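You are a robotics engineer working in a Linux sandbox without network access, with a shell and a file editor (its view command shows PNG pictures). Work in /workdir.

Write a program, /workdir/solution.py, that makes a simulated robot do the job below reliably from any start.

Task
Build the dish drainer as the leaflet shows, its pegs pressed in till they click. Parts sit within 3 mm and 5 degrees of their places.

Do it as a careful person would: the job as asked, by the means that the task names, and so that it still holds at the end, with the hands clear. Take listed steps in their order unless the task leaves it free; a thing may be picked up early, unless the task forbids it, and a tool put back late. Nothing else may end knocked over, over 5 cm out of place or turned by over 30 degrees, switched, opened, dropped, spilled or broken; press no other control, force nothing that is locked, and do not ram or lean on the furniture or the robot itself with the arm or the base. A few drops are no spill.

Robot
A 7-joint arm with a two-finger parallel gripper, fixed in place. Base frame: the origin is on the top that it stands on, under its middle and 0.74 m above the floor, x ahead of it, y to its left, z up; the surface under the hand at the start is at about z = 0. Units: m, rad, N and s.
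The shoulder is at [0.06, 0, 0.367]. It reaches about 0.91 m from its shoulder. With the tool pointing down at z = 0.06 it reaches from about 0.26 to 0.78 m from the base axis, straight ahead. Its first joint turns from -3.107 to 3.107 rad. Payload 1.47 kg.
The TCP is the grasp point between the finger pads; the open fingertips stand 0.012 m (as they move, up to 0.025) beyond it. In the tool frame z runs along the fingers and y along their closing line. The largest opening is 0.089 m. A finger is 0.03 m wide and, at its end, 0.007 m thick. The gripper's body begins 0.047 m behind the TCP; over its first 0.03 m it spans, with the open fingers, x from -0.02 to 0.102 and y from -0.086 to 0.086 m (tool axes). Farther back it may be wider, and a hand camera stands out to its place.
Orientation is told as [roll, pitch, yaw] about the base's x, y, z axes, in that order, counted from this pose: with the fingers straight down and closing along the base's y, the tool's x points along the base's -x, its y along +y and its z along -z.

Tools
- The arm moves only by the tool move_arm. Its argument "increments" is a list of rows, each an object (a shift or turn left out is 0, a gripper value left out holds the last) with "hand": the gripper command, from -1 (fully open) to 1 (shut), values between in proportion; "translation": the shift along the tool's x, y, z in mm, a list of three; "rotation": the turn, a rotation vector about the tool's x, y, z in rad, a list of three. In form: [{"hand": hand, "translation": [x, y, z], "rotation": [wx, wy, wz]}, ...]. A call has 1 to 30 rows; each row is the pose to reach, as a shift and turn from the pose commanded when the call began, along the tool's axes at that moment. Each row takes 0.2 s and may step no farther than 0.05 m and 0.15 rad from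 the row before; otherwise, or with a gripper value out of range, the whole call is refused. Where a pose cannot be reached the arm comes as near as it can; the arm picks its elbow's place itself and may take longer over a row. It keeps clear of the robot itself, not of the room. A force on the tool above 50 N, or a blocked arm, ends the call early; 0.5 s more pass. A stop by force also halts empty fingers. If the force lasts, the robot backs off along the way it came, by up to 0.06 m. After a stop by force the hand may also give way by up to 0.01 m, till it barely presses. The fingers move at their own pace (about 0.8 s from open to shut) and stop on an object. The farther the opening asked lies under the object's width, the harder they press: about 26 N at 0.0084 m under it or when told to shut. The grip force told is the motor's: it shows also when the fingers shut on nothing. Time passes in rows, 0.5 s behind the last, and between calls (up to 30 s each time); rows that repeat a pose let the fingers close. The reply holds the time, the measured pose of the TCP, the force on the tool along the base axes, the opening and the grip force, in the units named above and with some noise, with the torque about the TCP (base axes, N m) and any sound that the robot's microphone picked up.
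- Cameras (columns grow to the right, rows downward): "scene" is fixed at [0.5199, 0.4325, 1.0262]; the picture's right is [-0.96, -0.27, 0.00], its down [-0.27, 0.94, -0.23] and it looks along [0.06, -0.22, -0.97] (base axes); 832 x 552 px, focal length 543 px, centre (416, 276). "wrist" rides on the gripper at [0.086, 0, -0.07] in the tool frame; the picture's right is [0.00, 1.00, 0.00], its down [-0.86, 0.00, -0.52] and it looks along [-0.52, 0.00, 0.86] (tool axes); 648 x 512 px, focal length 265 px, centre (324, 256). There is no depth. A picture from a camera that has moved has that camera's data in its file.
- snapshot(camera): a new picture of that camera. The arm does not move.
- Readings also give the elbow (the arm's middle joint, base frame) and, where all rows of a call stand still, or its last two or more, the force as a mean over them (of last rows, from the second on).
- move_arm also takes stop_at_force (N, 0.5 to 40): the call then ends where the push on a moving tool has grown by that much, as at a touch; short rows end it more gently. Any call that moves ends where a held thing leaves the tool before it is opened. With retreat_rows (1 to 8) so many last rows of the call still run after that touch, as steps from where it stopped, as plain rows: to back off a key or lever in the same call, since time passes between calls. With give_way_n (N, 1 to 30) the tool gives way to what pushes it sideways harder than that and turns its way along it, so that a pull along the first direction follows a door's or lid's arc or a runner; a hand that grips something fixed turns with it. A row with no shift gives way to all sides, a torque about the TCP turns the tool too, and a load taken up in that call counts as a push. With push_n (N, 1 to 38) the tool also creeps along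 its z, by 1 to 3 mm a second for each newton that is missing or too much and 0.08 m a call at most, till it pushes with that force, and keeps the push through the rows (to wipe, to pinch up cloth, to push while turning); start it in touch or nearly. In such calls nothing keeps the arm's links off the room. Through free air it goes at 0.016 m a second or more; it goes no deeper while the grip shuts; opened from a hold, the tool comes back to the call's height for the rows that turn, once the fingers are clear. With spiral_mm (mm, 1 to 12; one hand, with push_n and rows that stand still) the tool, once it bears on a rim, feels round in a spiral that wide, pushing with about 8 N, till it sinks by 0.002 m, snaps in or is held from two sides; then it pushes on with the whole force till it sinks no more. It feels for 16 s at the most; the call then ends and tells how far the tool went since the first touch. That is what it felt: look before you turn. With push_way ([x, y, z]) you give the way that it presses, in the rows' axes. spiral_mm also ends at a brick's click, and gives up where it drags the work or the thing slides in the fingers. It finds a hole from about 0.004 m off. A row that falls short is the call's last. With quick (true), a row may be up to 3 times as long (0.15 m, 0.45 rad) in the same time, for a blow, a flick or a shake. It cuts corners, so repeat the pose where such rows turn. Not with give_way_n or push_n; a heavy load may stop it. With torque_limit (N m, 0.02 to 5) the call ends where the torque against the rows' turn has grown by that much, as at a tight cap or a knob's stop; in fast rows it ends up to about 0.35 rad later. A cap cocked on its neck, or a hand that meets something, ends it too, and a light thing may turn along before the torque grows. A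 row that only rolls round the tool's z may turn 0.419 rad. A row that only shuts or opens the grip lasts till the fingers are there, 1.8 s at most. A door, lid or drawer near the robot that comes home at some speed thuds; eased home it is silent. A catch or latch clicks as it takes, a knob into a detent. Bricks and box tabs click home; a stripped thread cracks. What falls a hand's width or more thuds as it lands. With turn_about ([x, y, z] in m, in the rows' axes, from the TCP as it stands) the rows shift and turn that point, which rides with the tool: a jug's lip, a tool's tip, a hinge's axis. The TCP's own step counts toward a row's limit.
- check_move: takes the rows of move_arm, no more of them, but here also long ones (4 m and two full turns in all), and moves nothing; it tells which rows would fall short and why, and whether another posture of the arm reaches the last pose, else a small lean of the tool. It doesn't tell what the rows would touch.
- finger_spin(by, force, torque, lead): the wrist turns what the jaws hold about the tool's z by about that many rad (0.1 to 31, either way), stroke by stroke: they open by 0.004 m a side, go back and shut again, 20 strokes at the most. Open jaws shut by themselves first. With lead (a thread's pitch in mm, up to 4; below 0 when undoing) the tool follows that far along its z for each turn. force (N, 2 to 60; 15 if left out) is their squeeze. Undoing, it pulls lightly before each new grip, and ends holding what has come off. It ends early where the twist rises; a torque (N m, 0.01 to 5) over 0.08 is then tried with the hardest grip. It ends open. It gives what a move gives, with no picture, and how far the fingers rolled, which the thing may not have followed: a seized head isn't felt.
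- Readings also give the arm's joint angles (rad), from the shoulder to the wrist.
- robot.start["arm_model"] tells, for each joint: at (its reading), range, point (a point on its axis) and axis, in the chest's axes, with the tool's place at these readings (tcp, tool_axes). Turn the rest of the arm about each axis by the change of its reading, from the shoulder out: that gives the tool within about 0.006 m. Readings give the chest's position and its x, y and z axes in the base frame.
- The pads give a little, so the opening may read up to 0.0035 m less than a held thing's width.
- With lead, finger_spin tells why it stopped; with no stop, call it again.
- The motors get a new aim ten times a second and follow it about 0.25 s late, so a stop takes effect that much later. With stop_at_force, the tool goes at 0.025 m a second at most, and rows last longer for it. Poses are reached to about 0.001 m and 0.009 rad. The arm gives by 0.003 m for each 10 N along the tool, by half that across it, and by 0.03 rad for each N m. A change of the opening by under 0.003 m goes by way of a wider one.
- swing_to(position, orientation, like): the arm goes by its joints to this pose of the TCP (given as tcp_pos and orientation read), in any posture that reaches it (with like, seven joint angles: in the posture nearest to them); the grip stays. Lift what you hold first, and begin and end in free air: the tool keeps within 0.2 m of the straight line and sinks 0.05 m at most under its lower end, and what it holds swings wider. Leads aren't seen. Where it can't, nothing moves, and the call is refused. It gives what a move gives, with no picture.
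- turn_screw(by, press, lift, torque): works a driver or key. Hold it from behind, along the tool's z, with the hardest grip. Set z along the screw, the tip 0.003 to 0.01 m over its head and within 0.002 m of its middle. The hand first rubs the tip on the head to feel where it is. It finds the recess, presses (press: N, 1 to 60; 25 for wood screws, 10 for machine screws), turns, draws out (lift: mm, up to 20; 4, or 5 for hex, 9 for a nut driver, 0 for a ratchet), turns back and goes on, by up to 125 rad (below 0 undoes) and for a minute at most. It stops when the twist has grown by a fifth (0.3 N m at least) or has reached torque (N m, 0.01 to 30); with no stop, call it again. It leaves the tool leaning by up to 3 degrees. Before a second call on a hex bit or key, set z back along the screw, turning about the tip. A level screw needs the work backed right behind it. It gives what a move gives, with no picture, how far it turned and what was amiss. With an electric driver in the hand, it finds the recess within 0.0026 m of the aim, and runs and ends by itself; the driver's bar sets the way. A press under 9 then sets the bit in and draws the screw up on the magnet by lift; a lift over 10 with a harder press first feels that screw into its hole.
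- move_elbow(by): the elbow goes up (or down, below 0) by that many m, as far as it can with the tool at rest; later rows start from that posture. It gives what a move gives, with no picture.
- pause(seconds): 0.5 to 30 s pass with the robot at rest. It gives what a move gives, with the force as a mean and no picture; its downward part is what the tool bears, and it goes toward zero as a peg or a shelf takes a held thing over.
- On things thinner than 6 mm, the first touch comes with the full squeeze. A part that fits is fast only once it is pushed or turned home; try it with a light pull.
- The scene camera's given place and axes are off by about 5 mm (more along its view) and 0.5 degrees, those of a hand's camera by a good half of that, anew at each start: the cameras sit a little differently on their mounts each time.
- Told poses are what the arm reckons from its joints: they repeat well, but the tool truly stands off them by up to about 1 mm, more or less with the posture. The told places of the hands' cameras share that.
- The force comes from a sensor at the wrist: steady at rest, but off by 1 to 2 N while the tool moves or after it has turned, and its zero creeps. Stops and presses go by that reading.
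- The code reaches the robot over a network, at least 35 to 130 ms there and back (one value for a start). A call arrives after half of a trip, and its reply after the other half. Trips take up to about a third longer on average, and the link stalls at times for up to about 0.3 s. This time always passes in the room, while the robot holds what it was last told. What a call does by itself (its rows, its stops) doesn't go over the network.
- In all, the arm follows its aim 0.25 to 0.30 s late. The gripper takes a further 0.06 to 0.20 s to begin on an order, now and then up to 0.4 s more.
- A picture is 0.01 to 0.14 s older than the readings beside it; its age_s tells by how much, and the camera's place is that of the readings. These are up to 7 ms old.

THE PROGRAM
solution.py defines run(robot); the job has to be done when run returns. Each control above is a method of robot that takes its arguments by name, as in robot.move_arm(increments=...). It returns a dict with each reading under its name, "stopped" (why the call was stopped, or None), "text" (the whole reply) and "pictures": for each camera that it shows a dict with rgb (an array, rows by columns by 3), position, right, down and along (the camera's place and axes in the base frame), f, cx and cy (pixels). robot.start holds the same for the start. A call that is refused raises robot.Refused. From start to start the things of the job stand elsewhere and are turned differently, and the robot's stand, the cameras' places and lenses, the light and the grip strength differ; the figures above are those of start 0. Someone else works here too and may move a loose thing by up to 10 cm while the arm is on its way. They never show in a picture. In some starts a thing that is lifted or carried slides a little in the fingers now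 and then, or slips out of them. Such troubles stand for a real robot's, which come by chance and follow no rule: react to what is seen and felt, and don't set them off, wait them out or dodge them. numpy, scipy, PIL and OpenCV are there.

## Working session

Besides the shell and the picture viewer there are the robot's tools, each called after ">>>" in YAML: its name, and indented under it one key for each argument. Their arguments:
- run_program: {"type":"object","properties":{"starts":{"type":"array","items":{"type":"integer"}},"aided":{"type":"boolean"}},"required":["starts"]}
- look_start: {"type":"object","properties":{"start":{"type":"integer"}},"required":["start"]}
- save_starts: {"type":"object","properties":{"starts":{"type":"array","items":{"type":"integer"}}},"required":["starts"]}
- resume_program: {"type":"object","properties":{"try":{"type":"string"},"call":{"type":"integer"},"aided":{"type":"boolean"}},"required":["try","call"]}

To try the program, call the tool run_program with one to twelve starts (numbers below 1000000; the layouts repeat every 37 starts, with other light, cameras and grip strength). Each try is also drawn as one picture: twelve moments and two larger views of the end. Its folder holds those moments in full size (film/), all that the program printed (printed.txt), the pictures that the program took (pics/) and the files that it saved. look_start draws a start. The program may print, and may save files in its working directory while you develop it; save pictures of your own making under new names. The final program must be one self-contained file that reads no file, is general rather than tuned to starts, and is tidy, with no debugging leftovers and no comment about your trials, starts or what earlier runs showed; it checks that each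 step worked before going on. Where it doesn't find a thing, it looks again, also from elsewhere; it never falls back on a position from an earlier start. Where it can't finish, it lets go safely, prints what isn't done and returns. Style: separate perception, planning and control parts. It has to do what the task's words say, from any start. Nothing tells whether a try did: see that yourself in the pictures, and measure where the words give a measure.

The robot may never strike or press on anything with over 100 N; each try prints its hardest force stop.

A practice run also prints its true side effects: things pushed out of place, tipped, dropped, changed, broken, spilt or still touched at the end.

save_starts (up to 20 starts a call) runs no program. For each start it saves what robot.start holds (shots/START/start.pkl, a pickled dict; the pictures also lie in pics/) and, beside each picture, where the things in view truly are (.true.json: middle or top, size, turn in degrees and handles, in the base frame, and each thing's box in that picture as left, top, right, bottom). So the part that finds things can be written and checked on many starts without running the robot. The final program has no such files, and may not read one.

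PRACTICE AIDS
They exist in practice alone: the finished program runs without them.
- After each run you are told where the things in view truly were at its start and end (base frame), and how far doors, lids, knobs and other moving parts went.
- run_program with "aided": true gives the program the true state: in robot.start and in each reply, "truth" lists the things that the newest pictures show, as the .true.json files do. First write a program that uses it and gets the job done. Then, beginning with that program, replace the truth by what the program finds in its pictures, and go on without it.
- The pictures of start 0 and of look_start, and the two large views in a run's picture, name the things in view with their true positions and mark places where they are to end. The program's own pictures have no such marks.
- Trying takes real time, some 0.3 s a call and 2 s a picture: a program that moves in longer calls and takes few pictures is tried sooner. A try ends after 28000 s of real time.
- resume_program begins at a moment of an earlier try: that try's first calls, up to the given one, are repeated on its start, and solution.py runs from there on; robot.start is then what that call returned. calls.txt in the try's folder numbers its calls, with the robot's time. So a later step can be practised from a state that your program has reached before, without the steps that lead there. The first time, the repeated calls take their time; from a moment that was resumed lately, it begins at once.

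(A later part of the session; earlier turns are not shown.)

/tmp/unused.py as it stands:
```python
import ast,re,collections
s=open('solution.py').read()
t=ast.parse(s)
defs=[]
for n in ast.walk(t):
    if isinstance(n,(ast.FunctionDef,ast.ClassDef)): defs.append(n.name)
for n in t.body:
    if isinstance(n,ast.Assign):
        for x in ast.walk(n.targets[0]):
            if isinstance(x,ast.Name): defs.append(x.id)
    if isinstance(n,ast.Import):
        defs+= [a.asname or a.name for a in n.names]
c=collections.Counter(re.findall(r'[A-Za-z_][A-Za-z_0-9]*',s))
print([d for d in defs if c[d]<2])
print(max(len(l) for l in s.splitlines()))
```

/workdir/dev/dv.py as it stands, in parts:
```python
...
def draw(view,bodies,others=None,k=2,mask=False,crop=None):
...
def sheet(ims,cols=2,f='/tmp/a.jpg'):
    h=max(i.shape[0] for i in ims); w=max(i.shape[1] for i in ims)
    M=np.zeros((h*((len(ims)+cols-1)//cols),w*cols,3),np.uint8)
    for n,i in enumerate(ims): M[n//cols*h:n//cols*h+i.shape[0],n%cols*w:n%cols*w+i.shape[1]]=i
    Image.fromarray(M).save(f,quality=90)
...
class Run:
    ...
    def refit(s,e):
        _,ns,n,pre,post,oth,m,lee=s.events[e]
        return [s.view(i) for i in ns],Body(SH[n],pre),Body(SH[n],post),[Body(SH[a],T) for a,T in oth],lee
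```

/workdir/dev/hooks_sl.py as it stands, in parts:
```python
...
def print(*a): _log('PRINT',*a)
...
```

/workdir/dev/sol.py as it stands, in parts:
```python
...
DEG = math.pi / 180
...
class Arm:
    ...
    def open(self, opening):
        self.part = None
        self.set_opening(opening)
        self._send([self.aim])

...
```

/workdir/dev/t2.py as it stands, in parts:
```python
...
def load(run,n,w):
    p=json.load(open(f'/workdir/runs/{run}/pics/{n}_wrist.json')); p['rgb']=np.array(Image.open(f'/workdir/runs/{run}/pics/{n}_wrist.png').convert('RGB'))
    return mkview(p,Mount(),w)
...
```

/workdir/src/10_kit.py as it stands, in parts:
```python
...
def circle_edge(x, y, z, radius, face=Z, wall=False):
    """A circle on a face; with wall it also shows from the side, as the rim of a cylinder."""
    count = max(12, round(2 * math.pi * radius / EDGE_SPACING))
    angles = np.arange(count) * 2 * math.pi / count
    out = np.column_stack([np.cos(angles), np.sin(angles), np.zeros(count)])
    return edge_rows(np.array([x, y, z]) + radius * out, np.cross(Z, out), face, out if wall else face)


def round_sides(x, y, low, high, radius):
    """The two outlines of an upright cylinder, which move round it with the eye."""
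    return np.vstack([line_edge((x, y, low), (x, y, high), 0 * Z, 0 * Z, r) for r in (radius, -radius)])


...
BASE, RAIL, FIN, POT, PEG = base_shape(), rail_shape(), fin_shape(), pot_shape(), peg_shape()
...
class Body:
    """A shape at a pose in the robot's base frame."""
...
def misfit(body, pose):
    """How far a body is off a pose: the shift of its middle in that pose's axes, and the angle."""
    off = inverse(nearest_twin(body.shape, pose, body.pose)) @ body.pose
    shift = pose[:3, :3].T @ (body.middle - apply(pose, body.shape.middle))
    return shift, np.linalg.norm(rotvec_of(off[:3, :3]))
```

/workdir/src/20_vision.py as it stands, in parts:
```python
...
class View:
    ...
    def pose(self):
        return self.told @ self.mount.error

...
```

```bash
cd /workdir/dev; cat py; cat dv.py; cat build.py; diff <(cat /tmp/src_040/*) <(cat ../src/*) | head -300
```

```text
#!/bin/bash
PYTHONPATH=/workdir/dev:$PYTHONPATH OMP_NUM_THREADS=1 OPENBLAS_NUM_THREADS=1 exec python3 "$@"
import sys,pickle,glob,time,json,os
sys.path.insert(0,'/workdir/dev')
import build; open('/workdir/dev/sol.py','w').write(build.source())
import sol
from sol import *
from PIL import Image
np.set_printoptions(precision=4,suppress=True,linewidth=170)
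_s=pickle.load(open('/workdir/shots/0/start.pkl','rb'))
def campose(p): return frame(p['position'],Rotation.from_matrix(np.column_stack([p[k] for k in ('right','down','along')])).as_matrix())
CAM=inverse(frame(_s['tcp_pos'],Rotation.from_euler('xyz',_s['orientation']).as_matrix()@FINGERS_DOWN))@campose(_s['pictures']['wrist'])
def mkview(p,mount,w=0.0888):
    v=View(p,campose(p)@inverse(CAM),w,mount); v.raw=p['rgb']; return v
def draw(view,bodies,others=None,k=2,mask=False,crop=None):
    im=cv2.resize(view.raw,None,fx=k,fy=k,interpolation=cv2.INTER_CUBIC)
    if mask:
        m=cv2.resize(view.free.reshape(view.size[::-1]).astype(np.uint8),None,fx=k,fy=k,interpolation=0); im[m==0]=im[m==0]*0.7+[0,0,70]
    for b in bodies:
        if b.shape.edges is None: continue
        t=Trace(b,view,[o for o in (bodies if others is None else others) if o is not b],3)
        ok=(t.weights*np.exp(-0.5*(t.offsets/0.9)**2)).max(axis=1) if len(t.points) else []
        for p,o in zip(t.pixels,ok):
            q=((p+0.5)*k-0.5)*16; cv2.circle(im,(int(q[0]),int(q[1])),20,(0,255,0) if o>0.5 else (255,0,0),-1,cv2.LINE_AA,4)
    if crop: im=im[crop[1]*k:crop[3]*k,crop[0]*k:crop[2]*k]
    return im
def sheet(ims,cols=2,f='/tmp/a.jpg'):
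    h=max(i.shape[0] for i in ims); w=max(i.shape[1] for i in ims)
    M=np.zeros((h*((len(ims)+cols-1)//cols),w*cols,3),np.uint8)
    for n,i in enumerate(ims): M[n//cols*h:n//cols*h+i.shape[0],n%cols*w:n%cols*w+i.shape[1]]=i
    Image.fromarray(M).save(f,quality=90)
def show(T): return '%s %s'%(np.round(T[:3,3]*1000,2),np.round(rotvec_of(T[:3,:3])/DEG,2))
def nominal(by):
    B=[Body(BASE,frame((0.53,by,0.023)))]
    B+=[Body(RAIL,frame((x,by,0.008),turn(Z*90*DEG))) for x in (0.33,0.272)]
    B+=[Body(FIN,frame((0.734+0.034*k,by+0.015,0.017))) for k in range(5)]
    B+=[Body(POT,frame((0.198,by-0.025,0.008)))]
    B+=[Body(PEG,frame((0.43-0.058*k,by+0.152,0.008))) for k in range(5)]
    return B
def dimfit(make,p0,poses,views,others,blurs=(3,2,1.3,0.8,0.8),sig=3,boxes=None):
    """make(p)->edges array; fits p (mm) with bodies fixed at poses"""
    p=np.array(p0,float)
    def body(p,T):
        s=Shape.__new__(Shape); s.edges=make(p); s.boxes=boxes if boxes is not None else np.array([box((900,901),(0,1),(0,1))]); s.middle=np.zeros(3); return Body(s,T)
    for blur in blurs:
        N=np.eye(len(p))/sig**2; r=-(p-p0)/sig**2; sup=np.zeros(2)
        for T in poses:
            b=body(p,T); oth=[o for o in others if np.abs(o.pose-T).max()>1e-9]
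            bs=[body(p+1e-4*e,T) for e in np.eye(len(p))]
            for v in views:
                t=Trace(b,v,oth,math.ceil(2.5*blur))
                if not len(t.points): continue
                miss,w,_,_=t.equations(blur); sup+=t.support()
                eye=apply(inverse(T),v.pose[:3,3])
                J=np.array([((v.project(apply(T,outline_samples(x.shape,eye)[0][t.index]))[0]-t.pixels)*t.normals).sum(1)/1e-4 for x in bs]).T
                N+=(J.T*w)@J; r-=(J.T*w)@miss
        p=p+np.linalg.solve(N,r)
    return np.round(p,2),round(sup[0]/sup[1],2)
def jointmount(B,V,m,n=4):
    for blur in (2,1.3,0.8,0.8)[:n]:
        N=np.eye(6)*1e3; r=np.zeros(6)
        for b in B:
            for v in V:
                t=Trace(b,v,[o for o in B if o is not b],math.ceil(2.5*blur))
                miss,w,_,J=t.equations(blur); N+=(J.T*w)@J; r-=(J.T*w)@miss
        d=np.linalg.solve(N,r); m.error=m.error@frame(d[:3],turn(d[3:]))
def survey(s,run='008'):
    S=pickle.load(open(f'/workdir/runs/{run}_start{s}/shots.pkl','rb')); m=Mount()
    V=[mkview(x[2]['pictures']['wrist'],m) for x in S]
    T={}
    for x in S:
        for t in x[2]['truth']: T[(t['name'],tuple(t['centre']))]=t
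    return V,m,list(T.values())

SH={s.name:s for s in (BASE,RAIL,FIN,POT,PEG,COMB,PEG_HOLDER)}
class Run:
    def __init__(s,name):
        d=glob.glob(f'/workdir/runs/{name}')[0]; s.raw,s.events,s.start=pickle.load(open(d+'/dump.pkl','rb')); s.mount=Mount(); s.cache={}; s.dir=d
        for e in s.events:
            if e[0]=='find': s.mount.error=e[2]['mount']; break
    def view(s,n):
        if n not in s.cache:
            x=s.raw[n]
            if isinstance(x['pic']['rgb'],tuple): o,sh=x['pic']['rgb']; x['pic']['rgb']=np.fromfile(s.dir+'/raw.bin',np.uint8,int(np.prod(sh)),offset=o).reshape(sh)
            v=View(x['pic'],x['tool'],x['w'],s.mount); v.raw=x['pic']['rgb']; v.n=n; v.truth=x['truth']; s.cache[n]=v
        return s.cache[n]
    def bycall(s,*c): return [s.view(n) for n,x in enumerate(s.raw) if any(a<=x['call']<=b for a,b in [k if isinstance(k,tuple) else (k,k) for k in c])]
    def scene(s,e):
        ev=s.events[e]; st=ev[2] if ev[0]=='find' else ev[1]; sc=Scene(); sc.mount=s.mount
        for n,T in st['bodies']:
            b=Body(SH[n],T)
            if n=='base': sc.base=b
            elif b.shape in STEPS: sc.parts.append(b)
            else: sc.holders.append(b)
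        return sc
    def refit(s,e):
        _,ns,n,pre,post,oth,m,lee=s.events[e]
        return [s.view(i) for i in ns],Body(SH[n],pre),Body(SH[n],post),[Body(SH[a],T) for a,T in oth],lee
import glob,sys
def source(): return ''.join(open(f).read() for f in sorted(glob.glob('/workdir/src/*.py'))).rstrip()+'\n'
if __name__=='__main__':
    s=source(); open('/workdir/dev/sol.py','w').write(s)
    if len(sys.argv)>1:
        open('/workdir/solution.py','w').write(s if sys.argv[1]=='final' else s+'\n\n'+open('/workdir/dev/'+sys.argv[1]).read())
248c248
<              round_sides(0, 0, 0, 95, 29.1)]
---
>              round_sides(0, 0, 0, 95, 29)]
524c524,527
<         points = points + radius * unit(np.cross(along, sight))
---
>         side = np.cross(along, sight)
>         sine = np.clip(radius / (np.linalg.norm(side, axis=-1, keepdims=True) + 1e-9), -1, 1)
>         points = points + radius * (np.sqrt(1 - sine ** 2) * unit(side) + sine * np.cross(unit(side), along))
>         facing = facing & (np.abs(sine[..., 0]) < 0.9)
805c808
<     """Fits a part in the hand. It may have slid down between the pads, out to their tips, and turned about their line."""
---
>     """Fits a part in the hand. It may have slid down between the pads, out to their tips, and swung about their line."""
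812,818c815,833
<     for widening in (1, 2.5):
<         trials = [Body(part.shape, shifted(part.pose, slide * downward)) for slide in possible_slides(part, view.tool, downward)]
<         scores = [refit(trial, [view], others, freedom((2, 0.6, 3), (0.8, 4, 0.8), axes) * widening, random) for trial in trials]
<         if max(scores) > Scene.LIKELY:
<             best = np.argmax(scores - np.array([np.linalg.norm(trial.middle - part.middle) for trial in trials]) / 0.4)
<             part.pose = nearest_twin(part.shape, trials[best].pose, part.pose)
<             break
---
>     leeway, slides = freedom((2, 0.6, 3), (0.8, 4, 0.8), axes), possible_slides(part, view.tool, downward)
>     trials = [Body(part.shape, shifted(part.pose, slide * downward)) for slide in slides]
>     scores = [refit(trial, [view], others, leeway, random) for trial in trials]
>     if max(scores) < Scene.CLEAR:
>         guesses = shortlist(swung_guesses(part, view.tool, slides[-1] * downward, random), [view], 6).polished([view], random)
>         trials += [guesses.body(i) for i in range(len(guesses.places))]
>         scores += [refit(trial, [view], others, leeway * 2, random) for trial in trials[len(scores):]]
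>     if max(scores) > Scene.LIKELY:
>         best = np.argmax(scores - np.array([np.linalg.norm(trial.middle - part.middle) for trial in trials]) / 0.4)
>         part.pose = nearest_twin(part.shape, trials[best].pose, part.pose)
> 
> 
> def swung_guesses(part, tool, longest_slide, random, count=20000):
>     """Poses of a held part that has slid, and swung about the pads' line as it does when it catches on something."""
>     pivot = apply(tool, Z * (fingertip_reach(0) - 10 * MM))
>     shifts = random.random((count, 1)) * longest_slide + (random.normal(size=(count, 3)) * [6, 1, 3] * MM) @ tool[:3, :3].T
>     swings = turn((random.normal(size=(count, 3)) * [2, 28, 2] * DEG) @ tool[:3, :3].T)
>     arms = apply(part.pose, part.shape.spots[0]) + shifts - pivot
>     return Guesses(part.shape, pivot + (swings @ arms[..., None])[..., 0], swings @ part.pose[:3, :3])
1323a1339,1340
>     # Room under a carried part: as much as it can slide down between the pads and still be held.
>     SLIDE_ROOM = {RAIL: 25 * MM, FIN: 33 * MM, POT: 40 * MM, PEG: 25 * MM}
1378a1396,1412
>     def goals(self, shape, seat):
>         """The poses, all alike to look at, in which a part can sit in a seat."""
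>         spins = range(0, 360, 360 // shape.symmetry if shape.symmetry != ROUND else 15)
>         return np.array([self.scene.seat_pose(seat) @ frame(rotation=turn(Z * spin * DEG)) for spin in spins])
> 
>     def leavings(self, tools, grasp, points):
>         """Of tool poses that seat a part, yields the workable ones."""
>         options = [(self.strain(tool), tool, grasp, grasp.release) for tool in tools if -tool[2, 2] > self.LEAST_DOWNWARD]
>         return self.workable(options, points, self.scene.level - 1 * MM)
> 
>     def new_goal(self, plan, hold):
>         """The best turn in which to seat a part that has come to lie otherwise in the hand."""
>         goals = self.goals(plan.part.shape, plan.seat)
>         for _, tool, _ in self.leavings(goals @ hold, plan.grasp, self.near(goals[0, :3, 3], plan.part)):
>             return tool @ inverse(hold)
>         raise Trouble(f"the {plan.part.shape.name} can't be seated as it lies in the fingers")
> 
1385,1386c1419
<         spins = range(0, 360, 360 // part.shape.symmetry if part.shape.symmetry != ROUND else 15)
<         goals = np.array([self.scene.seat_pose(seat) @ frame(rotation=turn(Z * spin * DEG)) for spin in spins])
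---
>         goals = self.goals(part.shape, seat)
1393,1395c1426
<             options = [(self.strain(tool), tool, grasp, grasp.release) for tool in goals @ grasp.hold
<                        if -tool[2, 2] > self.LEAST_DOWNWARD]
<             for more, tool, _ in itertools.islice(self.workable(options, there, self.scene.level - 1 * MM), 1):
---
>             for more, tool, _ in itertools.islice(self.leavings(goals @ grasp.hold, grasp, there), 1):
1512,1514c1543,1545
<             lowest = min(apply(pose @ grip, part.shape.skin)[:, 2].min(), hand_bottom(pose, opening))
<             return min(hand_gap(pose, opening, points, 0.03), gap(part.shape.boxes, pose @ grip, points),
<                        lowest - self.scene.level)
---
>             sagged = shifted(pose @ grip, (self.CARRY_GAP - self.SLIDE_ROOM[part.shape]) * Z)
>             lowest = min(apply(sagged, part.shape.skin)[:, 2].min(), hand_bottom(pose, opening))
>             return min(hand_gap(pose, opening, points, 0.03), gap(part.shape.boxes, sagged, points), lowest - self.scene.level)
1787,1791c1818,1821
<     def check_in_hand(self):
<         """Finds how the held part has slid or turned between the pads, and where the base now is."""
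<         arm, scene, part = self.arm, self.scene, self.arm.part
<         view = self.look()
<         refit_held(part, view, scene.others(part), scene.random)
---
>     def check_grip(self):
>         """Finds how the held part has slid or swung between the pads; gives the view that showed it."""
>         arm, scene, view = self.arm, self.scene, self.look()
>         refit_held(arm.part, view, scene.others(arm.part), scene.random)
1793c1823,1826
<         self.follow_board([view], part)
---
>         return view
> 
>     def check_over_seat(self):
>         self.follow_board([self.check_grip()], self.arm.part)
1900a1934,1946
>     def hover(self, plan):
>         """Takes the held part over its seat. One that has swung in the fingers is raised clear and lined up anew."""
>         for _ in range(3):
>             above = self.over_seat(plan, plan.seat.entry + Planner.SLIDE_ROOM[plan.part.shape])
>             self.carry(above)
>             self.observer.check_over_seat()
>             if misfit(plan.part, above)[1] < 12 * DEG:
>                 return
>             self.arm.feel(self.LIFT * Z, 12)
>             self.observer.check_grip()
>             plan.goal = self.planner.new_goal(plan, self.arm.hold)
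>         raise Trouble(f"the {plan.part.shape.name} keeps swinging in the fingers")
> 
1904,1905c1950
<         self.carry(self.over_seat(plan, entry + Planner.CARRY_GAP))
<         self.observer.check_in_hand()
---
>         self.hover(plan)
1915a1961,1963
>         if plan.part.shape is POT:  # It may have swung aside on the ring instead of sinking in.
>             self.observer.check_grip()
>             return self.scene.sits_in(plan.part, plan.seat, 8 * MM, 10 * DEG)
```

```bash
cd /workdir; ls runs | tail -60; nproc; cat shots/0/pics/*wrist*.true.json | python3 -c "import sys,json; d=json.load(sys.stdin); print([t for t in (d if isinstance(d,list) else d.get('things',d)) if 'pot' in str(t)])" | head -20
```

```text
033_start82
034_start82
035_start82
036_start89
037_start1001
037_start1002
037_start1003
037_start1004
037_start1005
037_start1006
037_start1007
037_start1008
038_start1009
038_start1010
038_start1011
038_start1012
038_start1013
038_start1014
038_start1015
038_start1016
039_start1003
039_start1010
039_start1047
039_start1084
039_start67
039_start84
040_start2001
040_start2002
040_start2003
040_start2004
040_start2005
040_start2006
040_start2007
040_start2008
041_start2009
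041_start2010
041_start2011
041_start2012
041_start2013
041_start2014
041_start2015
041_start2016
042_start2015
043_start2015
044_start2017
044_start2018
044_start2019
044_start2020
044_start2021
044_start2022
044_start2023
044_start2024
045_start2020
046_start2020
047_start2006
047_start2010
047_start2015
047_start2020
047_start2022
047_start2023
2
[{'name': 'cutlery pot', 'centre': [0.198, 0.105, 0.056], 'size': [0.058, 0.058, 0.095], 'yaw': -180.0, 'tilt': 0, 'foot_top_z': [0.008, 0.103]}]
```

```bash
cd /workdir/dev; cat > t15.py <<'EOF'
import re
from dv import *
cases=[]
for d in sorted(glob.glob('/workdir/runs/047_*')+glob.glob('/workdir/runs/039_*')+glob.glob('/workdir/runs/032_*')+glob.glob('/workdir/runs/031_*')+glob.glob('/workdir/runs/030_*')):
    if not os.path.exists(d+'/dump.pkl'): continue
    try: R=Run(os.path.basename(d))
    except Exception as e: print(d,e); continue
    for l in open(R.dir+'/log.txt'):
        m=re.search(r'(REFIT) e(\d+) (check_seated) (pot)',l)
        if not m: continue
        V,pre,post,oth,lee=R.refit(int(m[2]))
        if V[0].truth is None: ts=[]
        else: ts=[t for t in V[0].truth if t['name']=='cutlery pot']
        cases.append((os.path.basename(d),V,pre,post,oth,lee,ts))
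    R.cache={}
pickle.dump([(n,[(v.raw,v.told,v.tool,v.mount.error,v.f,v.centre) for v in V]) for n,V,*_ in cases],open('/tmp/t15.pkl','wb'))
def mk(rs,ro=29,ri=26,rb=29,h=95):
    return np.vstack([circle_edge(0, 0, h, ro, wall=True), circle_edge(0, 0, h, ri), circle_edge(0, 0, 0, rb, -Z, wall=True), round_sides(0, 0, 0, h, rs)])
for rs in (28.6,28.8,29,29.2,29.4):
    POT.edges=mk(rs); rows=[]
    for n,V,pre,post,oth,lee,ts in cases:
        b=Body(POT,pre.pose); s=refit(b,V,oth,lee,np.random.default_rng(0))
        off,tilt=misfit(b,pre.pose)
        w=pre.pose[:3,:3]@off*1000
        rows.append(np.r_[w,np.linalg.norm(w[:2]),tilt/DEG,s])
    rows=np.array(rows); print(rs,len(rows),'mean',rows.mean(0).round(2),'max',np.abs(rows).max(0).round(2))
    if rs==29:
        for c,r in zip(cases,rows): print('  ',c[0],r.round(2), (c[6][0]['centre'],c[6][0]['tilt']) if c[6] else None, (c[2].middle*1000).round(1))
POT.edges=mk(29)
sheet([draw(c[1][0],[c[3]],c[4],k=2) for c in cases[-4:]],2)
EOF
./py t15.py
```

```text
28.6 19 mean [ 0.26 -0.07 -0.37  0.55  0.22  0.83] max [0.73 0.7  0.81 0.77 0.67 0.87]
28.8 19 mean [-0.03  0.07 -0.5   0.45  0.19  0.83] max [0.47 0.73 0.94 0.76 0.62 0.88]
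29 19 mean [-0.3   0.24 -0.61  0.57  0.2   0.83] max [0.79 0.92 1.08 1.06 0.59 0.88]
   032_start225 [-0.16  0.41 -0.51  0.44  0.19  0.88] ([0.421, -0.01, 0.071], 0) [420.1  -9.6  69.9]
   032_start81 [ 0.08  0.14 -0.31  0.16  0.03  0.8 ] ([0.421, -0.01, 0.071], 0) [420.4 -10.5  70.1]
   032_start82 [-0.6   0.86 -0.64  1.05  0.1   0.82] ([0.42, 0.04, 0.071], 0) [419.8  39.8  70.3]
   032_start87 [-0.51  0.78 -0.74  0.93  0.16  0.8 ] ([0.421, -0.06, 0.071], 0) [420.1 -59.9  70.8]
   032_start88 [-0.79  0.56 -0.91  0.97  0.21  0.79] ([0.421, 0.04, 0.071], 0) [419.5  40.8  71. ]
   032_start89 [-0.52  0.92 -0.71  1.06  0.2   0.79] ([0.421, 0.04, 0.071], 0) [419.9  40.8  70.8]
   032_start90 [-0.51 -0.11 -1.08  0.52  0.32  0.76] ([0.421, -0.011, 0.071], 0) [419.7  -9.7  70.4]
   032_start91 [-0.31 -0.26 -0.46  0.4   0.24  0.88] ([0.421, -0.011, 0.071], 0) [419.  -10.5  70.3]
   039_start1003 [-0.41 -0.13 -0.5   0.43  0.08  0.86] ([0.421, -0.011, 0.071], 0) [420.  -10.2  70.2]
   039_start1010 [ 0.01  0.62 -0.65  0.62  0.25  0.84] ([0.421, -0.01, 0.071], 0) [419.4  -9.5  70.3]
   039_start1047 [-0.18  0.3  -0.45  0.35  0.35  0.86] ([0.421, -0.011, 0.071], 0) [419.4  -9.9  70.3]
   039_start1084 [-0.57 -0.   -0.83  0.57  0.08  0.82] ([0.421, -0.011, 0.071], 0) [419.7  -9.7  70.4]
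   039_start67 [-0.33 -0.01 -0.6   0.33  0.21  0.86] ([0.421, -0.011, 0.071], 0) [420.6 -10.   70.6]
   039_start84 [-0.58 -0.21 -0.58  0.61  0.15  0.86] ([0.421, -0.011, 0.071], 0) [420.2  -9.6  70.5]
   047_start2006 [-0.35  0.86 -0.32  0.92  0.24  0.87] ([0.42, 0.041, 0.071], 0) [419.1  40.5  69.3]
   047_start2010 [ 0.25 -0.25 -0.83  0.35  0.09  0.76] ([0.421, -0.06, 0.071], 0) [421.3 -60.1  70.2]
   047_start2015 [-0.3  -0.18 -0.68  0.35  0.15  0.88] ([0.421, -0.011, 0.071], 0) [419.7 -10.1  70.1]
   047_start2020 [-0.3  -0.04 -0.8   0.3   0.25  0.83] ([0.42, 0.09, 0.071], 0) [419.6  89.5  70.4]
   047_start2023 [0.36 0.24 0.05 0.43 0.59 0.81] ([0.42, 0.04, 0.071], 0) [420.4  39.8  69.3]
29.2 19 mean [-0.57  0.38 -0.72  0.81  0.25  0.81] max [1.08 1.1  1.2  1.38 0.57 0.87]
29.4 19 mean [-0.8   0.52 -0.82  1.06  0.31  0.78] max [1.23 1.24 1.31 1.67 0.54 0.84]
```

```bash
cd /workdir/dev; ./py t14.py; sed -i 's/round_sides(0, 0, 0, 95, 29)\]/round_sides(0, 0, 0, 95, 28.8)]/' ../src/10_kit.py; ./py t14.py
```

```text
032_start88 52 pot check_seated [ 2.63 -0.94  0.21  0.79]
032_start88 67 peg  [ 3.18 -2.89  0.06  0.64]
047_start2010 50 pot  [ 0.99 -1.2   0.16  0.54]
pot check_before_taking 20 mean [ 0.96 -0.67  0.57  0.79] max [1.65 0.11 0.88 0.85] min score 0.72
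pot held 37 mean [ 1.15 -0.53  0.5   0.78] max [2.26 0.78 2.15 0.86] min score 0.54
pot check_seated 19 mean [ 1.61 -1.34  0.2   0.83] max [ 2.63 -0.94  0.59  0.88] min score 0.76
peg held 100 mean [ 0.82 -1.58  0.32  0.72] max [ 3.18 -0.14  0.69  0.81] min score 0.64
032_start88 49 pot  [0.87 1.12 2.75 0.84]
032_start88 67 peg  [ 3.18 -2.89  0.06  0.64]
047_start2010 50 pot  [ 1.41 -0.87  0.6   0.54]
pot check_before_taking 20 mean [ 0.78 -0.54  0.61  0.76] max [1.53 0.27 0.93 0.85] min score 0.69
pot held 37 mean [ 0.92 -0.31  0.57  0.74] max [1.91 1.28 2.75 0.84] min score 0.54
pot check_seated 19 mean [ 1.33 -1.23  0.19  0.83] max [ 2.25 -0.8   0.62  0.88] min score 0.76
peg held 100 mean [ 0.82 -1.58  0.32  0.72] max [ 3.18 -0.14  0.69  0.81] min score 0.64
```

```bash
cd /workdir/dev; sed -i 's/round_sides(0, 0, 0, 95, 28.8)\]/round_sides(0, 0, 0, 95, 28.9)]/' ../src/10_kit.py; ./py t14.py; ./py build.py final; cd ..; python3 /tmp/unused.py; python3 -m py_compile solution.py && wc -l solution.py; grep -n "truth\|open(\|pickle\|import " solution.py; rm -rf /tmp/src_048; cp -r src /tmp/src_048; cp solution.py /tmp/final_c.py; df -h /workdir | tail -1
```

```text
032_start88 67 peg  [ 3.18 -2.89  0.06  0.64]
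047_start2010 50 pot  [ 1.11 -1.16  0.19  0.54]
pot check_before_taking 20 mean [ 0.86 -0.6   0.6   0.78] max [1.54 0.2  0.91 0.85] min score 0.71
pot held 37 mean [ 1.02 -0.46  0.51  0.76] max [2.02 0.95 2.31 0.86] min score 0.54
pot check_seated 19 mean [ 1.47 -1.29  0.2   0.83] max [ 2.45 -0.87  0.62  0.88] min score 0.76
peg held 100 mean [ 0.82 -1.58  0.32  0.72] max [ 3.18 -0.14  0.69  0.81] min score 0.64
[]
130
2103 solution.py
6:import contextlib
7:import copy
8:import functools
9:import heapq
10:import itertools
11:import math
13:import cv2
14:import numpy as np
15:from scipy.spatial.transform import Rotation
1705:    def open(self, opening):
1899:            arm.open(grasp.opening)
1984:        arm.open(grasp.release)
2026:        arm.open(min(FULL_OPENING, max(arm.opening + 10 * MM, arm.grasp.release if arm.grasp else 0)))
/dev/vda        252G   18G   64G  22% /
```

>>> run_program:
  starts: [3001,3002,3003,3004,3005,3006,3007,3008]
  aided: false

```text
start 3001: the program ran to its end; ended at 453 s after 307 calls; force stops 0; side effects: none; picture: runs/048_start3001/film.png
truly, at the start (base frame, m): slotted rail middle [0.33, 0.03, 0.022], turned -90.0 degrees; slotted rail middle [0.272, 0.03, 0.022], turned -90.0 degrees; plate fin middle [0.87, 0.045, 0.048], turned -180.0 degrees; plate fin middle [0.836, 0.045, 0.048], turned -180.0 degrees; plate fin middle [0.802, 0.045, 0.048], turned -180.0 degrees; plate fin middle [0.768, 0.045, 0.048], turned -180.0 degrees; plate fin middle [0.734, 0.045, 0.048], turned -180.0 degrees; cutlery pot middle [0.198, 0.005, 0.056], turned -180.0 degrees; cup peg middle [0.43, 0.182, 0.054], turned -180.0 degrees; cup peg middle [0.372, 0.182, 0.054], turned -180.0 degrees; cup peg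 middle [0.314, 0.182, 0.054], turned -180.0 degrees; cup peg middle [0.256, 0.182, 0.054], turned -180.0 degrees; cup peg middle [0.198, 0.182, 0.054], turned -180.0 degrees; dish drainer leaflet middle [0.454, -0.208, 0.133], turned -179.0 degrees; drainer base middle [0.53, 0.03, 0.024], turned -180.0 degrees; grey work board middle [0.53, 0.065, 0.016], turned -180.0 degrees
truly, at the end (base frame, m): slotted rail middle [0.57, -0.042, 0.037], turned 180.0 degrees; slotted rail middle [0.57, 0.039, 0.037], turned 0.0 degrees; plate fin middle [0.638, -0.001, 0.066], turned 180.0 degrees; plate fin middle [0.604, -0.001, 0.066], turned -180.0 degrees; plate fin middle [0.57, -0.001, 0.066], turned 180.0 degrees; plate fin middle [0.536, -0.001, 0.066], turned 180.0 degrees; plate fin middle [0.502, -0.001, 0.066], turned -180.0 degrees; cutlery pot middle [0.421, -0.01, 0.071], turned 130.0 degrees; cup peg middle [0.647, 0.104, 0.07], turned 164.0 degrees; cup peg middle [0.589, 0.104, 0.069], turned 163.0 degrees; cup peg middle [0.53, 0.104, 0.069], turned 164.0 degrees; cup peg middle [0.473, 0.104, 0.069], turned 150.0 degrees; cup peg middle [0.415, 0.104, 0.069], turned 150.0 degrees; drainer base middle [0.53, 0.03, 0.024], turned 180.0 degrees; grey work board middle [0.53, 0.065, 0.016], turned -180.0 degrees; dish drainer leaflet middle [0.454, -0.208, 0.133], turned -179.0 degrees
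Looking again: the rail is not where it was.
The drainer is built.

start 3002: the program ran to its end; ended at 419 s after 283 calls; force stops 0; side effects: none; picture: runs/048_start3002/film.png
truly, at the start (base frame, m): slotted rail middle [0.33, 0.03, 0.022], turned -90.0 degrees; slotted rail middle [0.272, 0.03, 0.022], turned -90.0 degrees; plate fin middle [0.87, 0.045, 0.048], turned -180.0 degrees; plate fin middle [0.836, 0.045, 0.048], turned -180.0 degrees; plate fin middle [0.802, 0.045, 0.048], turned -180.0 degrees; plate fin middle [0.768, 0.045, 0.048], turned -180.0 degrees; plate fin middle [0.734, 0.045, 0.048], turned -180.0 degrees; cutlery pot middle [0.198, 0.005, 0.056], turned -180.0 degrees; cup peg middle [0.43, 0.182, 0.054], turned -180.0 degrees; cup peg middle [0.372, 0.182, 0.054], turned -180.0 degrees; cup peg middle [0.314, 0.182, 0.054], turned -180.0 degrees; cup peg middle [0.256, 0.182, 0.054], turned -180.0 degrees; cup peg middle [0.198, 0.182, 0.054], turned -180.0 degrees; drainer base middle [0.53, 0.03, 0.024], turned -180.0 degrees; grey work board middle [0.53, 0.065, 0.016], turned -180.0 degrees; dish drainer leaflet middle [0.528, -0.273, 0.133], turned 179.0 degrees
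truly, at the end (base frame, m): slotted rail middle [0.571, -0.042, 0.037], turned -180.0 degrees; slotted rail middle [0.571, 0.039, 0.037], turned 0.0 degrees; plate fin middle [0.639, -0.001, 0.066], turned 180.0 degrees; plate fin middle [0.605, -0.001, 0.066], turned -180.0 degrees; plate fin middle [0.571, -0.001, 0.066], turned 180.0 degrees; plate fin middle [0.537, -0.001, 0.066], turned 180.0 degrees; plate fin middle [0.503, -0.001, 0.066], turned -180.0 degrees; cutlery pot middle [0.421, -0.011, 0.071], turned 135.0 degrees; cup peg middle [0.647, 0.105, 0.069], turned 163.0 degrees; cup peg middle [0.589, 0.104, 0.069], turned 165.0 degrees; cup peg middle [0.531, 0.104, 0.069], turned 164.0 degrees; cup peg middle [0.473, 0.104, 0.069], turned 151.0 degrees; cup peg middle [0.415, 0.105, 0.069], turned 138.0 degrees; drainer base middle [0.53, 0.03, 0.024], turned 180.0 degrees; grey work board middle [0.53, 0.065, 0.016], turned -180.0 degrees; dish drainer leaflet middle [0.528, -0.273, 0.133], turned 179.0 degrees
The drainer is built.

start 3003: the program ran to its end; ended at 433 s after 286 calls; force stops 0; side effects: none; picture: runs/048_start3003/film.png
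truly, at the start (base frame, m): slotted rail middle [0.33, 0.08, 0.022], turned -90.0 degrees; slotted rail middle [0.278, -0.021, 0.022], turned -87.0 degrees; plate fin middle [0.87, 0.095, 0.048], turned -180.0 degrees; plate fin middle [0.836, 0.095, 0.048], turned -180.0 degrees; plate fin middle [0.802, 0.095, 0.048], turned -180.0 degrees; plate fin middle [0.768, 0.095, 0.048], turned -180.0 degrees; plate fin middle [0.734, 0.095, 0.048], turned -180.0 degrees; cutlery pot middle [0.198, 0.055, 0.056], turned -180.0 degrees; cup peg middle [0.43, 0.232, 0.054], turned -180.0 degrees; cup peg middle [0.372, 0.232, 0.054], turned -180.0 degrees; cup peg middle [0.314, 0.232, 0.054], turned -180.0 degrees; cup peg middle [0.256, 0.232, 0.054], turned -180.0 degrees; cup peg middle [0.198, 0.232, 0.054], turned -180.0 degrees; grey work board middle [0.53, 0.115, 0.016], turned -180.0 degrees; drainer base middle [0.53, 0.08, 0.024], turned -180.0 degrees
truly, at the end (base frame, m): slotted rail middle [0.57, 0.008, 0.037], turned -180.0 degrees; slotted rail middle [0.571, 0.088, 0.037], turned -180.0 degrees; plate fin middle [0.639, 0.049, 0.066], turned 180.0 degrees; plate fin middle [0.605, 0.049, 0.066], turned 180.0 degrees; plate fin middle [0.57, 0.049, 0.066], turned 180.0 degrees; plate fin middle [0.536, 0.049, 0.066], turned 180.0 degrees; plate fin middle [0.502, 0.049, 0.066], turned 180.0 degrees; cutlery pot middle [0.42, 0.039, 0.071], turned 121.0 degrees; cup peg middle [0.646, 0.154, 0.069], turned 164.0 degrees; cup peg middle [0.588, 0.154, 0.07], turned 164.0 degrees; cup peg middle [0.53, 0.154, 0.069], turned 150.0 degrees; cup peg middle [0.473, 0.154, 0.069], turned 150.0 degrees; cup peg middle [0.414, 0.154, 0.069], turned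 151.0 degrees; drainer base middle [0.53, 0.08, 0.024], turned -180.0 degrees; grey work board middle [0.53, 0.115, 0.016], turned -180.0 degrees; dish drainer leaflet middle [0.611, -0.171, 0.133], turned 178.0 degrees
The drainer is built.

start 3004: the program ran to its end; ended at 421 s after 288 calls; force stops 0; side effects: none; picture: runs/048_start3004/film.png
truly, at the start (base frame, m): slotted rail middle [0.33, 0.03, 0.022], turned -90.0 degrees; slotted rail middle [0.282, -0.03, 0.022], turned -91.0 degrees; plate fin middle [0.87, 0.045, 0.048], turned 180.0 degrees; plate fin middle [0.836, 0.045, 0.048], turned 180.0 degrees; plate fin middle [0.802, 0.045, 0.048], turned 180.0 degrees; plate fin middle [0.768, 0.045, 0.048], turned 180.0 degrees; plate fin middle [0.734, 0.045, 0.048], turned 180.0 degrees; cutlery pot middle [0.22, -0.105, 0.053], turned -2.0 degrees; cup peg middle [0.43, 0.182, 0.054], turned 180.0 degrees; cup peg middle [0.372, 0.182, 0.054], turned 180.0 degrees; cup peg middle [0.314, 0.182, 0.054], turned 180.0 degrees; cup peg middle [0.256, 0.182, 0.054], turned 180.0 degrees; cup peg middle [0.198, 0.182, 0.054], turned 180.0 degrees; drainer base middle [0.53, 0.03, 0.024], turned 180.0 degrees; grey work board middle [0.53, 0.065, 0.016], turned 180.0 degrees; dish drainer leaflet middle [0.531, -0.272, 0.133], turned 177.0 degrees
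truly, at the end (base frame, m): slotted rail middle [0.57, -0.042, 0.037], turned 180.0 degrees; slotted rail middle [0.57, 0.039, 0.037], turned 0.0 degrees; plate fin middle [0.638, -0.001, 0.066], turned -180.0 degrees; plate fin middle [0.604, -0.001, 0.066], turned -180.0 degrees; plate fin middle [0.57, -0.001, 0.066], turned -180.0 degrees; plate fin middle [0.536, -0.001, 0.066], turned -180.0 degrees; plate fin middle [0.502, -0.001, 0.066], turned -180.0 degrees; cutlery pot middle [0.421, -0.01, 0.071], turned -34.0 degrees; cup peg middle [0.646, 0.104, 0.069], turned 165.0 degrees; cup peg middle [0.588, 0.104, 0.069], turned 165.0 degrees; cup peg middle [0.53, 0.104, 0.069], turned 164.0 degrees; cup peg middle [0.472, 0.104, 0.069], turned 150.0 degrees; cup peg middle [0.415, 0.104, 0.069], turned 150.0 degrees; drainer base middle [0.53, 0.03, 0.024], turned -180.0 degrees; grey work board middle [0.53, 0.065, 0.016], turned -180.0 degrees; dish drainer leaflet middle [0.531, -0.272, 0.133], turned 177.0 degrees
The drainer is built.

start 3005: the program ran to its end; ended at 472 s after 321 calls; force stops 0; side effects: none; picture: runs/048_start3005/film.png
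truly, at the start (base frame, m): slotted rail middle [0.33, 0.08, 0.022], turned -90.0 degrees; slotted rail middle [0.272, 0.08, 0.022], turned -90.0 degrees; plate fin middle [0.87, 0.095, 0.048], turned -180.0 degrees; plate fin middle [0.836, 0.095, 0.048], turned -180.0 degrees; plate fin middle [0.802, 0.095, 0.048], turned -180.0 degrees; plate fin middle [0.768, 0.095, 0.048], turned -180.0 degrees; plate fin middle [0.734, 0.095, 0.048], turned -180.0 degrees; cutlery pot middle [0.198, 0.055, 0.056], turned -180.0 degrees; cup peg middle [0.43, 0.232, 0.054], turned -180.0 degrees; cup peg middle [0.372, 0.232, 0.054], turned -180.0 degrees; cup peg middle [0.314, 0.232, 0.054], turned -180.0 degrees; cup peg middle [0.256, 0.232, 0.054], turned -180.0 degrees; cup peg middle [0.198, 0.232, 0.054], turned -180.0 degrees; drainer base middle [0.53, 0.08, 0.024], turned -180.0 degrees; grey work board middle [0.53, 0.115, 0.016], turned -180.0 degrees; dish drainer leaflet middle [0.628, -0.221, 0.133], turned 169.0 degrees
truly, at the end (base frame, m): slotted rail middle [0.571, 0.009, 0.037], turned -180.0 degrees; slotted rail middle [0.571, 0.089, 0.037], turned 0.0 degrees; plate fin middle [0.639, 0.049, 0.066], turned -180.0 degrees; plate fin middle [0.605, 0.049, 0.066], turned -180.0 degrees; plate fin middle [0.571, 0.049, 0.066], turned -180.0 degrees; plate fin middle [0.537, 0.049, 0.066], turned 180.0 degrees; plate fin middle [0.502, 0.049, 0.066], turned -180.0 degrees; cutlery pot middle [0.42, 0.04, 0.071], turned 120.0 degrees; cup peg middle [0.646, 0.154, 0.069], turned 165.0 degrees; cup peg middle [0.588, 0.154, 0.069], turned 164.0 degrees; cup peg middle [0.53, 0.154, 0.069], turned 150.0 degrees; cup peg middle [0.473, 0.154,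 0.069], turned 151.0 degrees; cup peg middle [0.415, 0.154, 0.069], turned 151.0 degrees; drainer base middle [0.53, 0.08, 0.024], turned -180.0 degrees; grey work board middle [0.53, 0.115, 0.016], turned -180.0 degrees; dish drainer leaflet middle [0.628, -0.221, 0.133], turned 169.0 degrees
Looking again: the rail is not where it was.
The drainer is built.

start 3006: the program ran to its end; ended at 403 s after 278 calls; force stops 0; side effects: none; picture: runs/048_start3006/film.png
truly, at the start (base frame, m): slotted rail middle [0.33, 0.03, 0.022], turned -90.0 degrees; slotted rail middle [0.272, 0.03, 0.022], turned -90.0 degrees; plate fin middle [0.87, 0.045, 0.048], turned -180.0 degrees; plate fin middle [0.836, 0.045, 0.048], turned -180.0 degrees; plate fin middle [0.802, 0.045, 0.048], turned -180.0 degrees; plate fin middle [0.768, 0.045, 0.048], turned -180.0 degrees; plate fin middle [0.734, 0.045, 0.048], turned -180.0 degrees; cutlery pot middle [0.198, 0.005, 0.056], turned -180.0 degrees; cup peg middle [0.43, 0.182, 0.054], turned -180.0 degrees; cup peg middle [0.372, 0.182, 0.054], turned -180.0 degrees; cup peg middle [0.314, 0.182, 0.054], turned -180.0 degrees; cup peg middle [0.256, 0.182, 0.054], turned -180.0 degrees; cup peg middle [0.198, 0.182, 0.054], turned -180.0 degrees
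truly, at the end (base frame, m): slotted rail middle [0.57, -0.042, 0.037], turned 180.0 degrees; slotted rail middle [0.57, 0.039, 0.037], turned 0.0 degrees; plate fin middle [0.638, -0.001, 0.066], turned -180.0 degrees; plate fin middle [0.604, -0.001, 0.066], turned -180.0 degrees; plate fin middle [0.57, -0.001, 0.066], turned 180.0 degrees; plate fin middle [0.536, -0.001, 0.066], turned 180.0 degrees; plate fin middle [0.502, -0.001, 0.066], turned -180.0 degrees; cutlery pot middle [0.421, -0.01, 0.071], turned 135.0 degrees; cup peg middle [0.646, 0.104, 0.069], turned 164.0 degrees; cup peg middle [0.589, 0.104, 0.069], turned 163.0 degrees; cup peg middle [0.53, 0.104, 0.069], turned 164.0 degrees; cup peg middle [0.473, 0.104, 0.069], turned 150.0 degrees; cup peg middle [0.414, 0.104, 0.069], turned 137.0 degrees; drainer base middle [0.53, 0.03, 0.024], turned -180.0 degrees; grey work board middle [0.53, 0.065, 0.016], turned -180.0 degrees; dish drainer leaflet middle [0.537, -0.278, 0.133], turned -165.0 degrees
The drainer is built.

start 3007: the program ran to its end; ended at 398 s after 283 calls; force stops 0; side effects: none; picture: runs/048_start3007/film.png
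truly, at the start (base frame, m): slotted rail middle [0.33, 0.03, 0.022], turned -90.0 degrees; slotted rail middle [0.272, 0.03, 0.022], turned -90.0 degrees; plate fin middle [0.87, 0.045, 0.048], turned -180.0 degrees; plate fin middle [0.836, 0.045, 0.048], turned -180.0 degrees; plate fin middle [0.802, 0.045, 0.048], turned -180.0 degrees; plate fin middle [0.768, 0.045, 0.048], turned -180.0 degrees; plate fin middle [0.734, 0.045, 0.048], turned -180.0 degrees; cutlery pot middle [0.198, 0.005, 0.056], turned -180.0 degrees; cup peg middle [0.43, 0.182, 0.054], turned -180.0 degrees; cup peg middle [0.372, 0.182, 0.054], turned -180.0 degrees; cup peg middle [0.314, 0.182, 0.054], turned -180.0 degrees; cup peg middle [0.256, 0.182, 0.054], turned -180.0 degrees; cup peg middle [0.198, 0.182, 0.054], turned -180.0 degrees
truly, at the end (base frame, m): slotted rail middle [0.57, -0.042, 0.037], turned -180.0 degrees; slotted rail middle [0.57, 0.039, 0.037], turned 0.0 degrees; plate fin middle [0.638, -0.001, 0.066], turned -180.0 degrees; plate fin middle [0.604, -0.001, 0.066], turned -180.0 degrees; plate fin middle [0.571, -0.001, 0.066], turned -180.0 degrees; plate fin middle [0.536, -0.001, 0.066], turned -180.0 degrees; plate fin middle [0.502, -0.001, 0.066], turned -180.0 degrees; cutlery pot middle [0.42, -0.011, 0.071], turned 135.0 degrees; cup peg middle [0.647, 0.104, 0.069], turned 163.0 degrees; cup peg middle [0.589, 0.104, 0.069], turned 164.0 degrees; cup peg middle [0.531, 0.104, 0.069], turned 164.0 degrees; cup peg middle [0.473, 0.104, 0.069], turned 137.0 degrees; cup peg middle [0.414, 0.104, 0.069], turned 136.0 degrees; drainer base middle [0.53, 0.03, 0.024], turned 180.0 degrees; grey work board middle [0.53, 0.065, 0.016],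 turned -180.0 degrees; dish drainer leaflet middle [0.611, -0.279, 0.133], turned 167.0 degrees
The drainer is built.

start 3008: the program ran to its end; ended at 466 s after 316 calls; force stops 0; side effects: none; picture: runs/048_start3008/film.png
truly, at the start (base frame, m): slotted rail middle [0.33, 0.03, 0.022], turned -90.0 degrees; slotted rail middle [0.272, 0.03, 0.022], turned -90.0 degrees; plate fin middle [0.87, 0.045, 0.048], turned -180.0 degrees; plate fin middle [0.836, 0.045, 0.048], turned -180.0 degrees; plate fin middle [0.802, 0.045, 0.048], turned -180.0 degrees; plate fin middle [0.768, 0.045, 0.048], turned -180.0 degrees; plate fin middle [0.734, 0.045, 0.048], turned -180.0 degrees; cutlery pot middle [0.198, 0.005, 0.056], turned -180.0 degrees; cup peg middle [0.43, 0.182, 0.054], turned -180.0 degrees; cup peg middle [0.372, 0.182, 0.054], turned -180.0 degrees; cup peg middle [0.314, 0.182, 0.054], turned -180.0 degrees; cup peg middle [0.256, 0.182, 0.054], turned -180.0 degrees; cup peg middle [0.198, 0.182, 0.054], turned -180.0 degrees; drainer base middle [0.53, 0.03, 0.024], turned -180.0 degrees; grey work board middle [0.53, 0.065, 0.016], turned -180.0 degrees; dish drainer leaflet middle [0.655, -0.23, 0.133], turned 178.0 degrees
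truly, at the end (base frame, m): slotted rail middle [0.57, -0.042, 0.037], turned -180.0 degrees; slotted rail middle [0.57, 0.039, 0.037], turned 0.0 degrees; plate fin middle [0.638, -0.001, 0.066], turned 180.0 degrees; plate fin middle [0.604, -0.001, 0.066], turned -180.0 degrees; plate fin middle [0.57, -0.001, 0.066], turned 180.0 degrees; plate fin middle [0.536, -0.001, 0.066], turned 180.0 degrees; plate fin middle [0.502, -0.001, 0.066], turned 180.0 degrees; cutlery pot middle [0.421, -0.01, 0.071], turned 135.0 degrees; cup peg middle [0.646, 0.104, 0.069], turned 164.0 degrees; cup peg middle [0.589, 0.104, 0.069], turned 164.0 degrees; cup peg middle [0.531, 0.104, 0.069], turned 164.0 degrees; cup peg middle [0.473, 0.104, 0.069], turned 151.0 degrees; cup peg middle [0.415, 0.104, 0.069], turned 150.0 degrees; drainer base middle [0.53, 0.03, 0.024], turned -180.0 degrees; grey work board middle [0.53, 0.065, 0.016], turned -180.0 degrees; dish drainer leaflet middle [0.655, -0.23, 0.133], turned 178.0 degrees
Looking again: the rail is not where it was.
The drainer is built.
```

```bash
cd /workdir; cmp solution.py /tmp/final_c.py && echo same; ls runs | tail -10; ls runs/048_start3001
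```

```text
same
047_start2022
047_start2023
048_start3001
048_start3002
048_start3003
048_start3004
048_start3005
048_start3006
048_start3007
048_start3008
calls.txt
film
film.png
pics
printed.txt
solution.py
```

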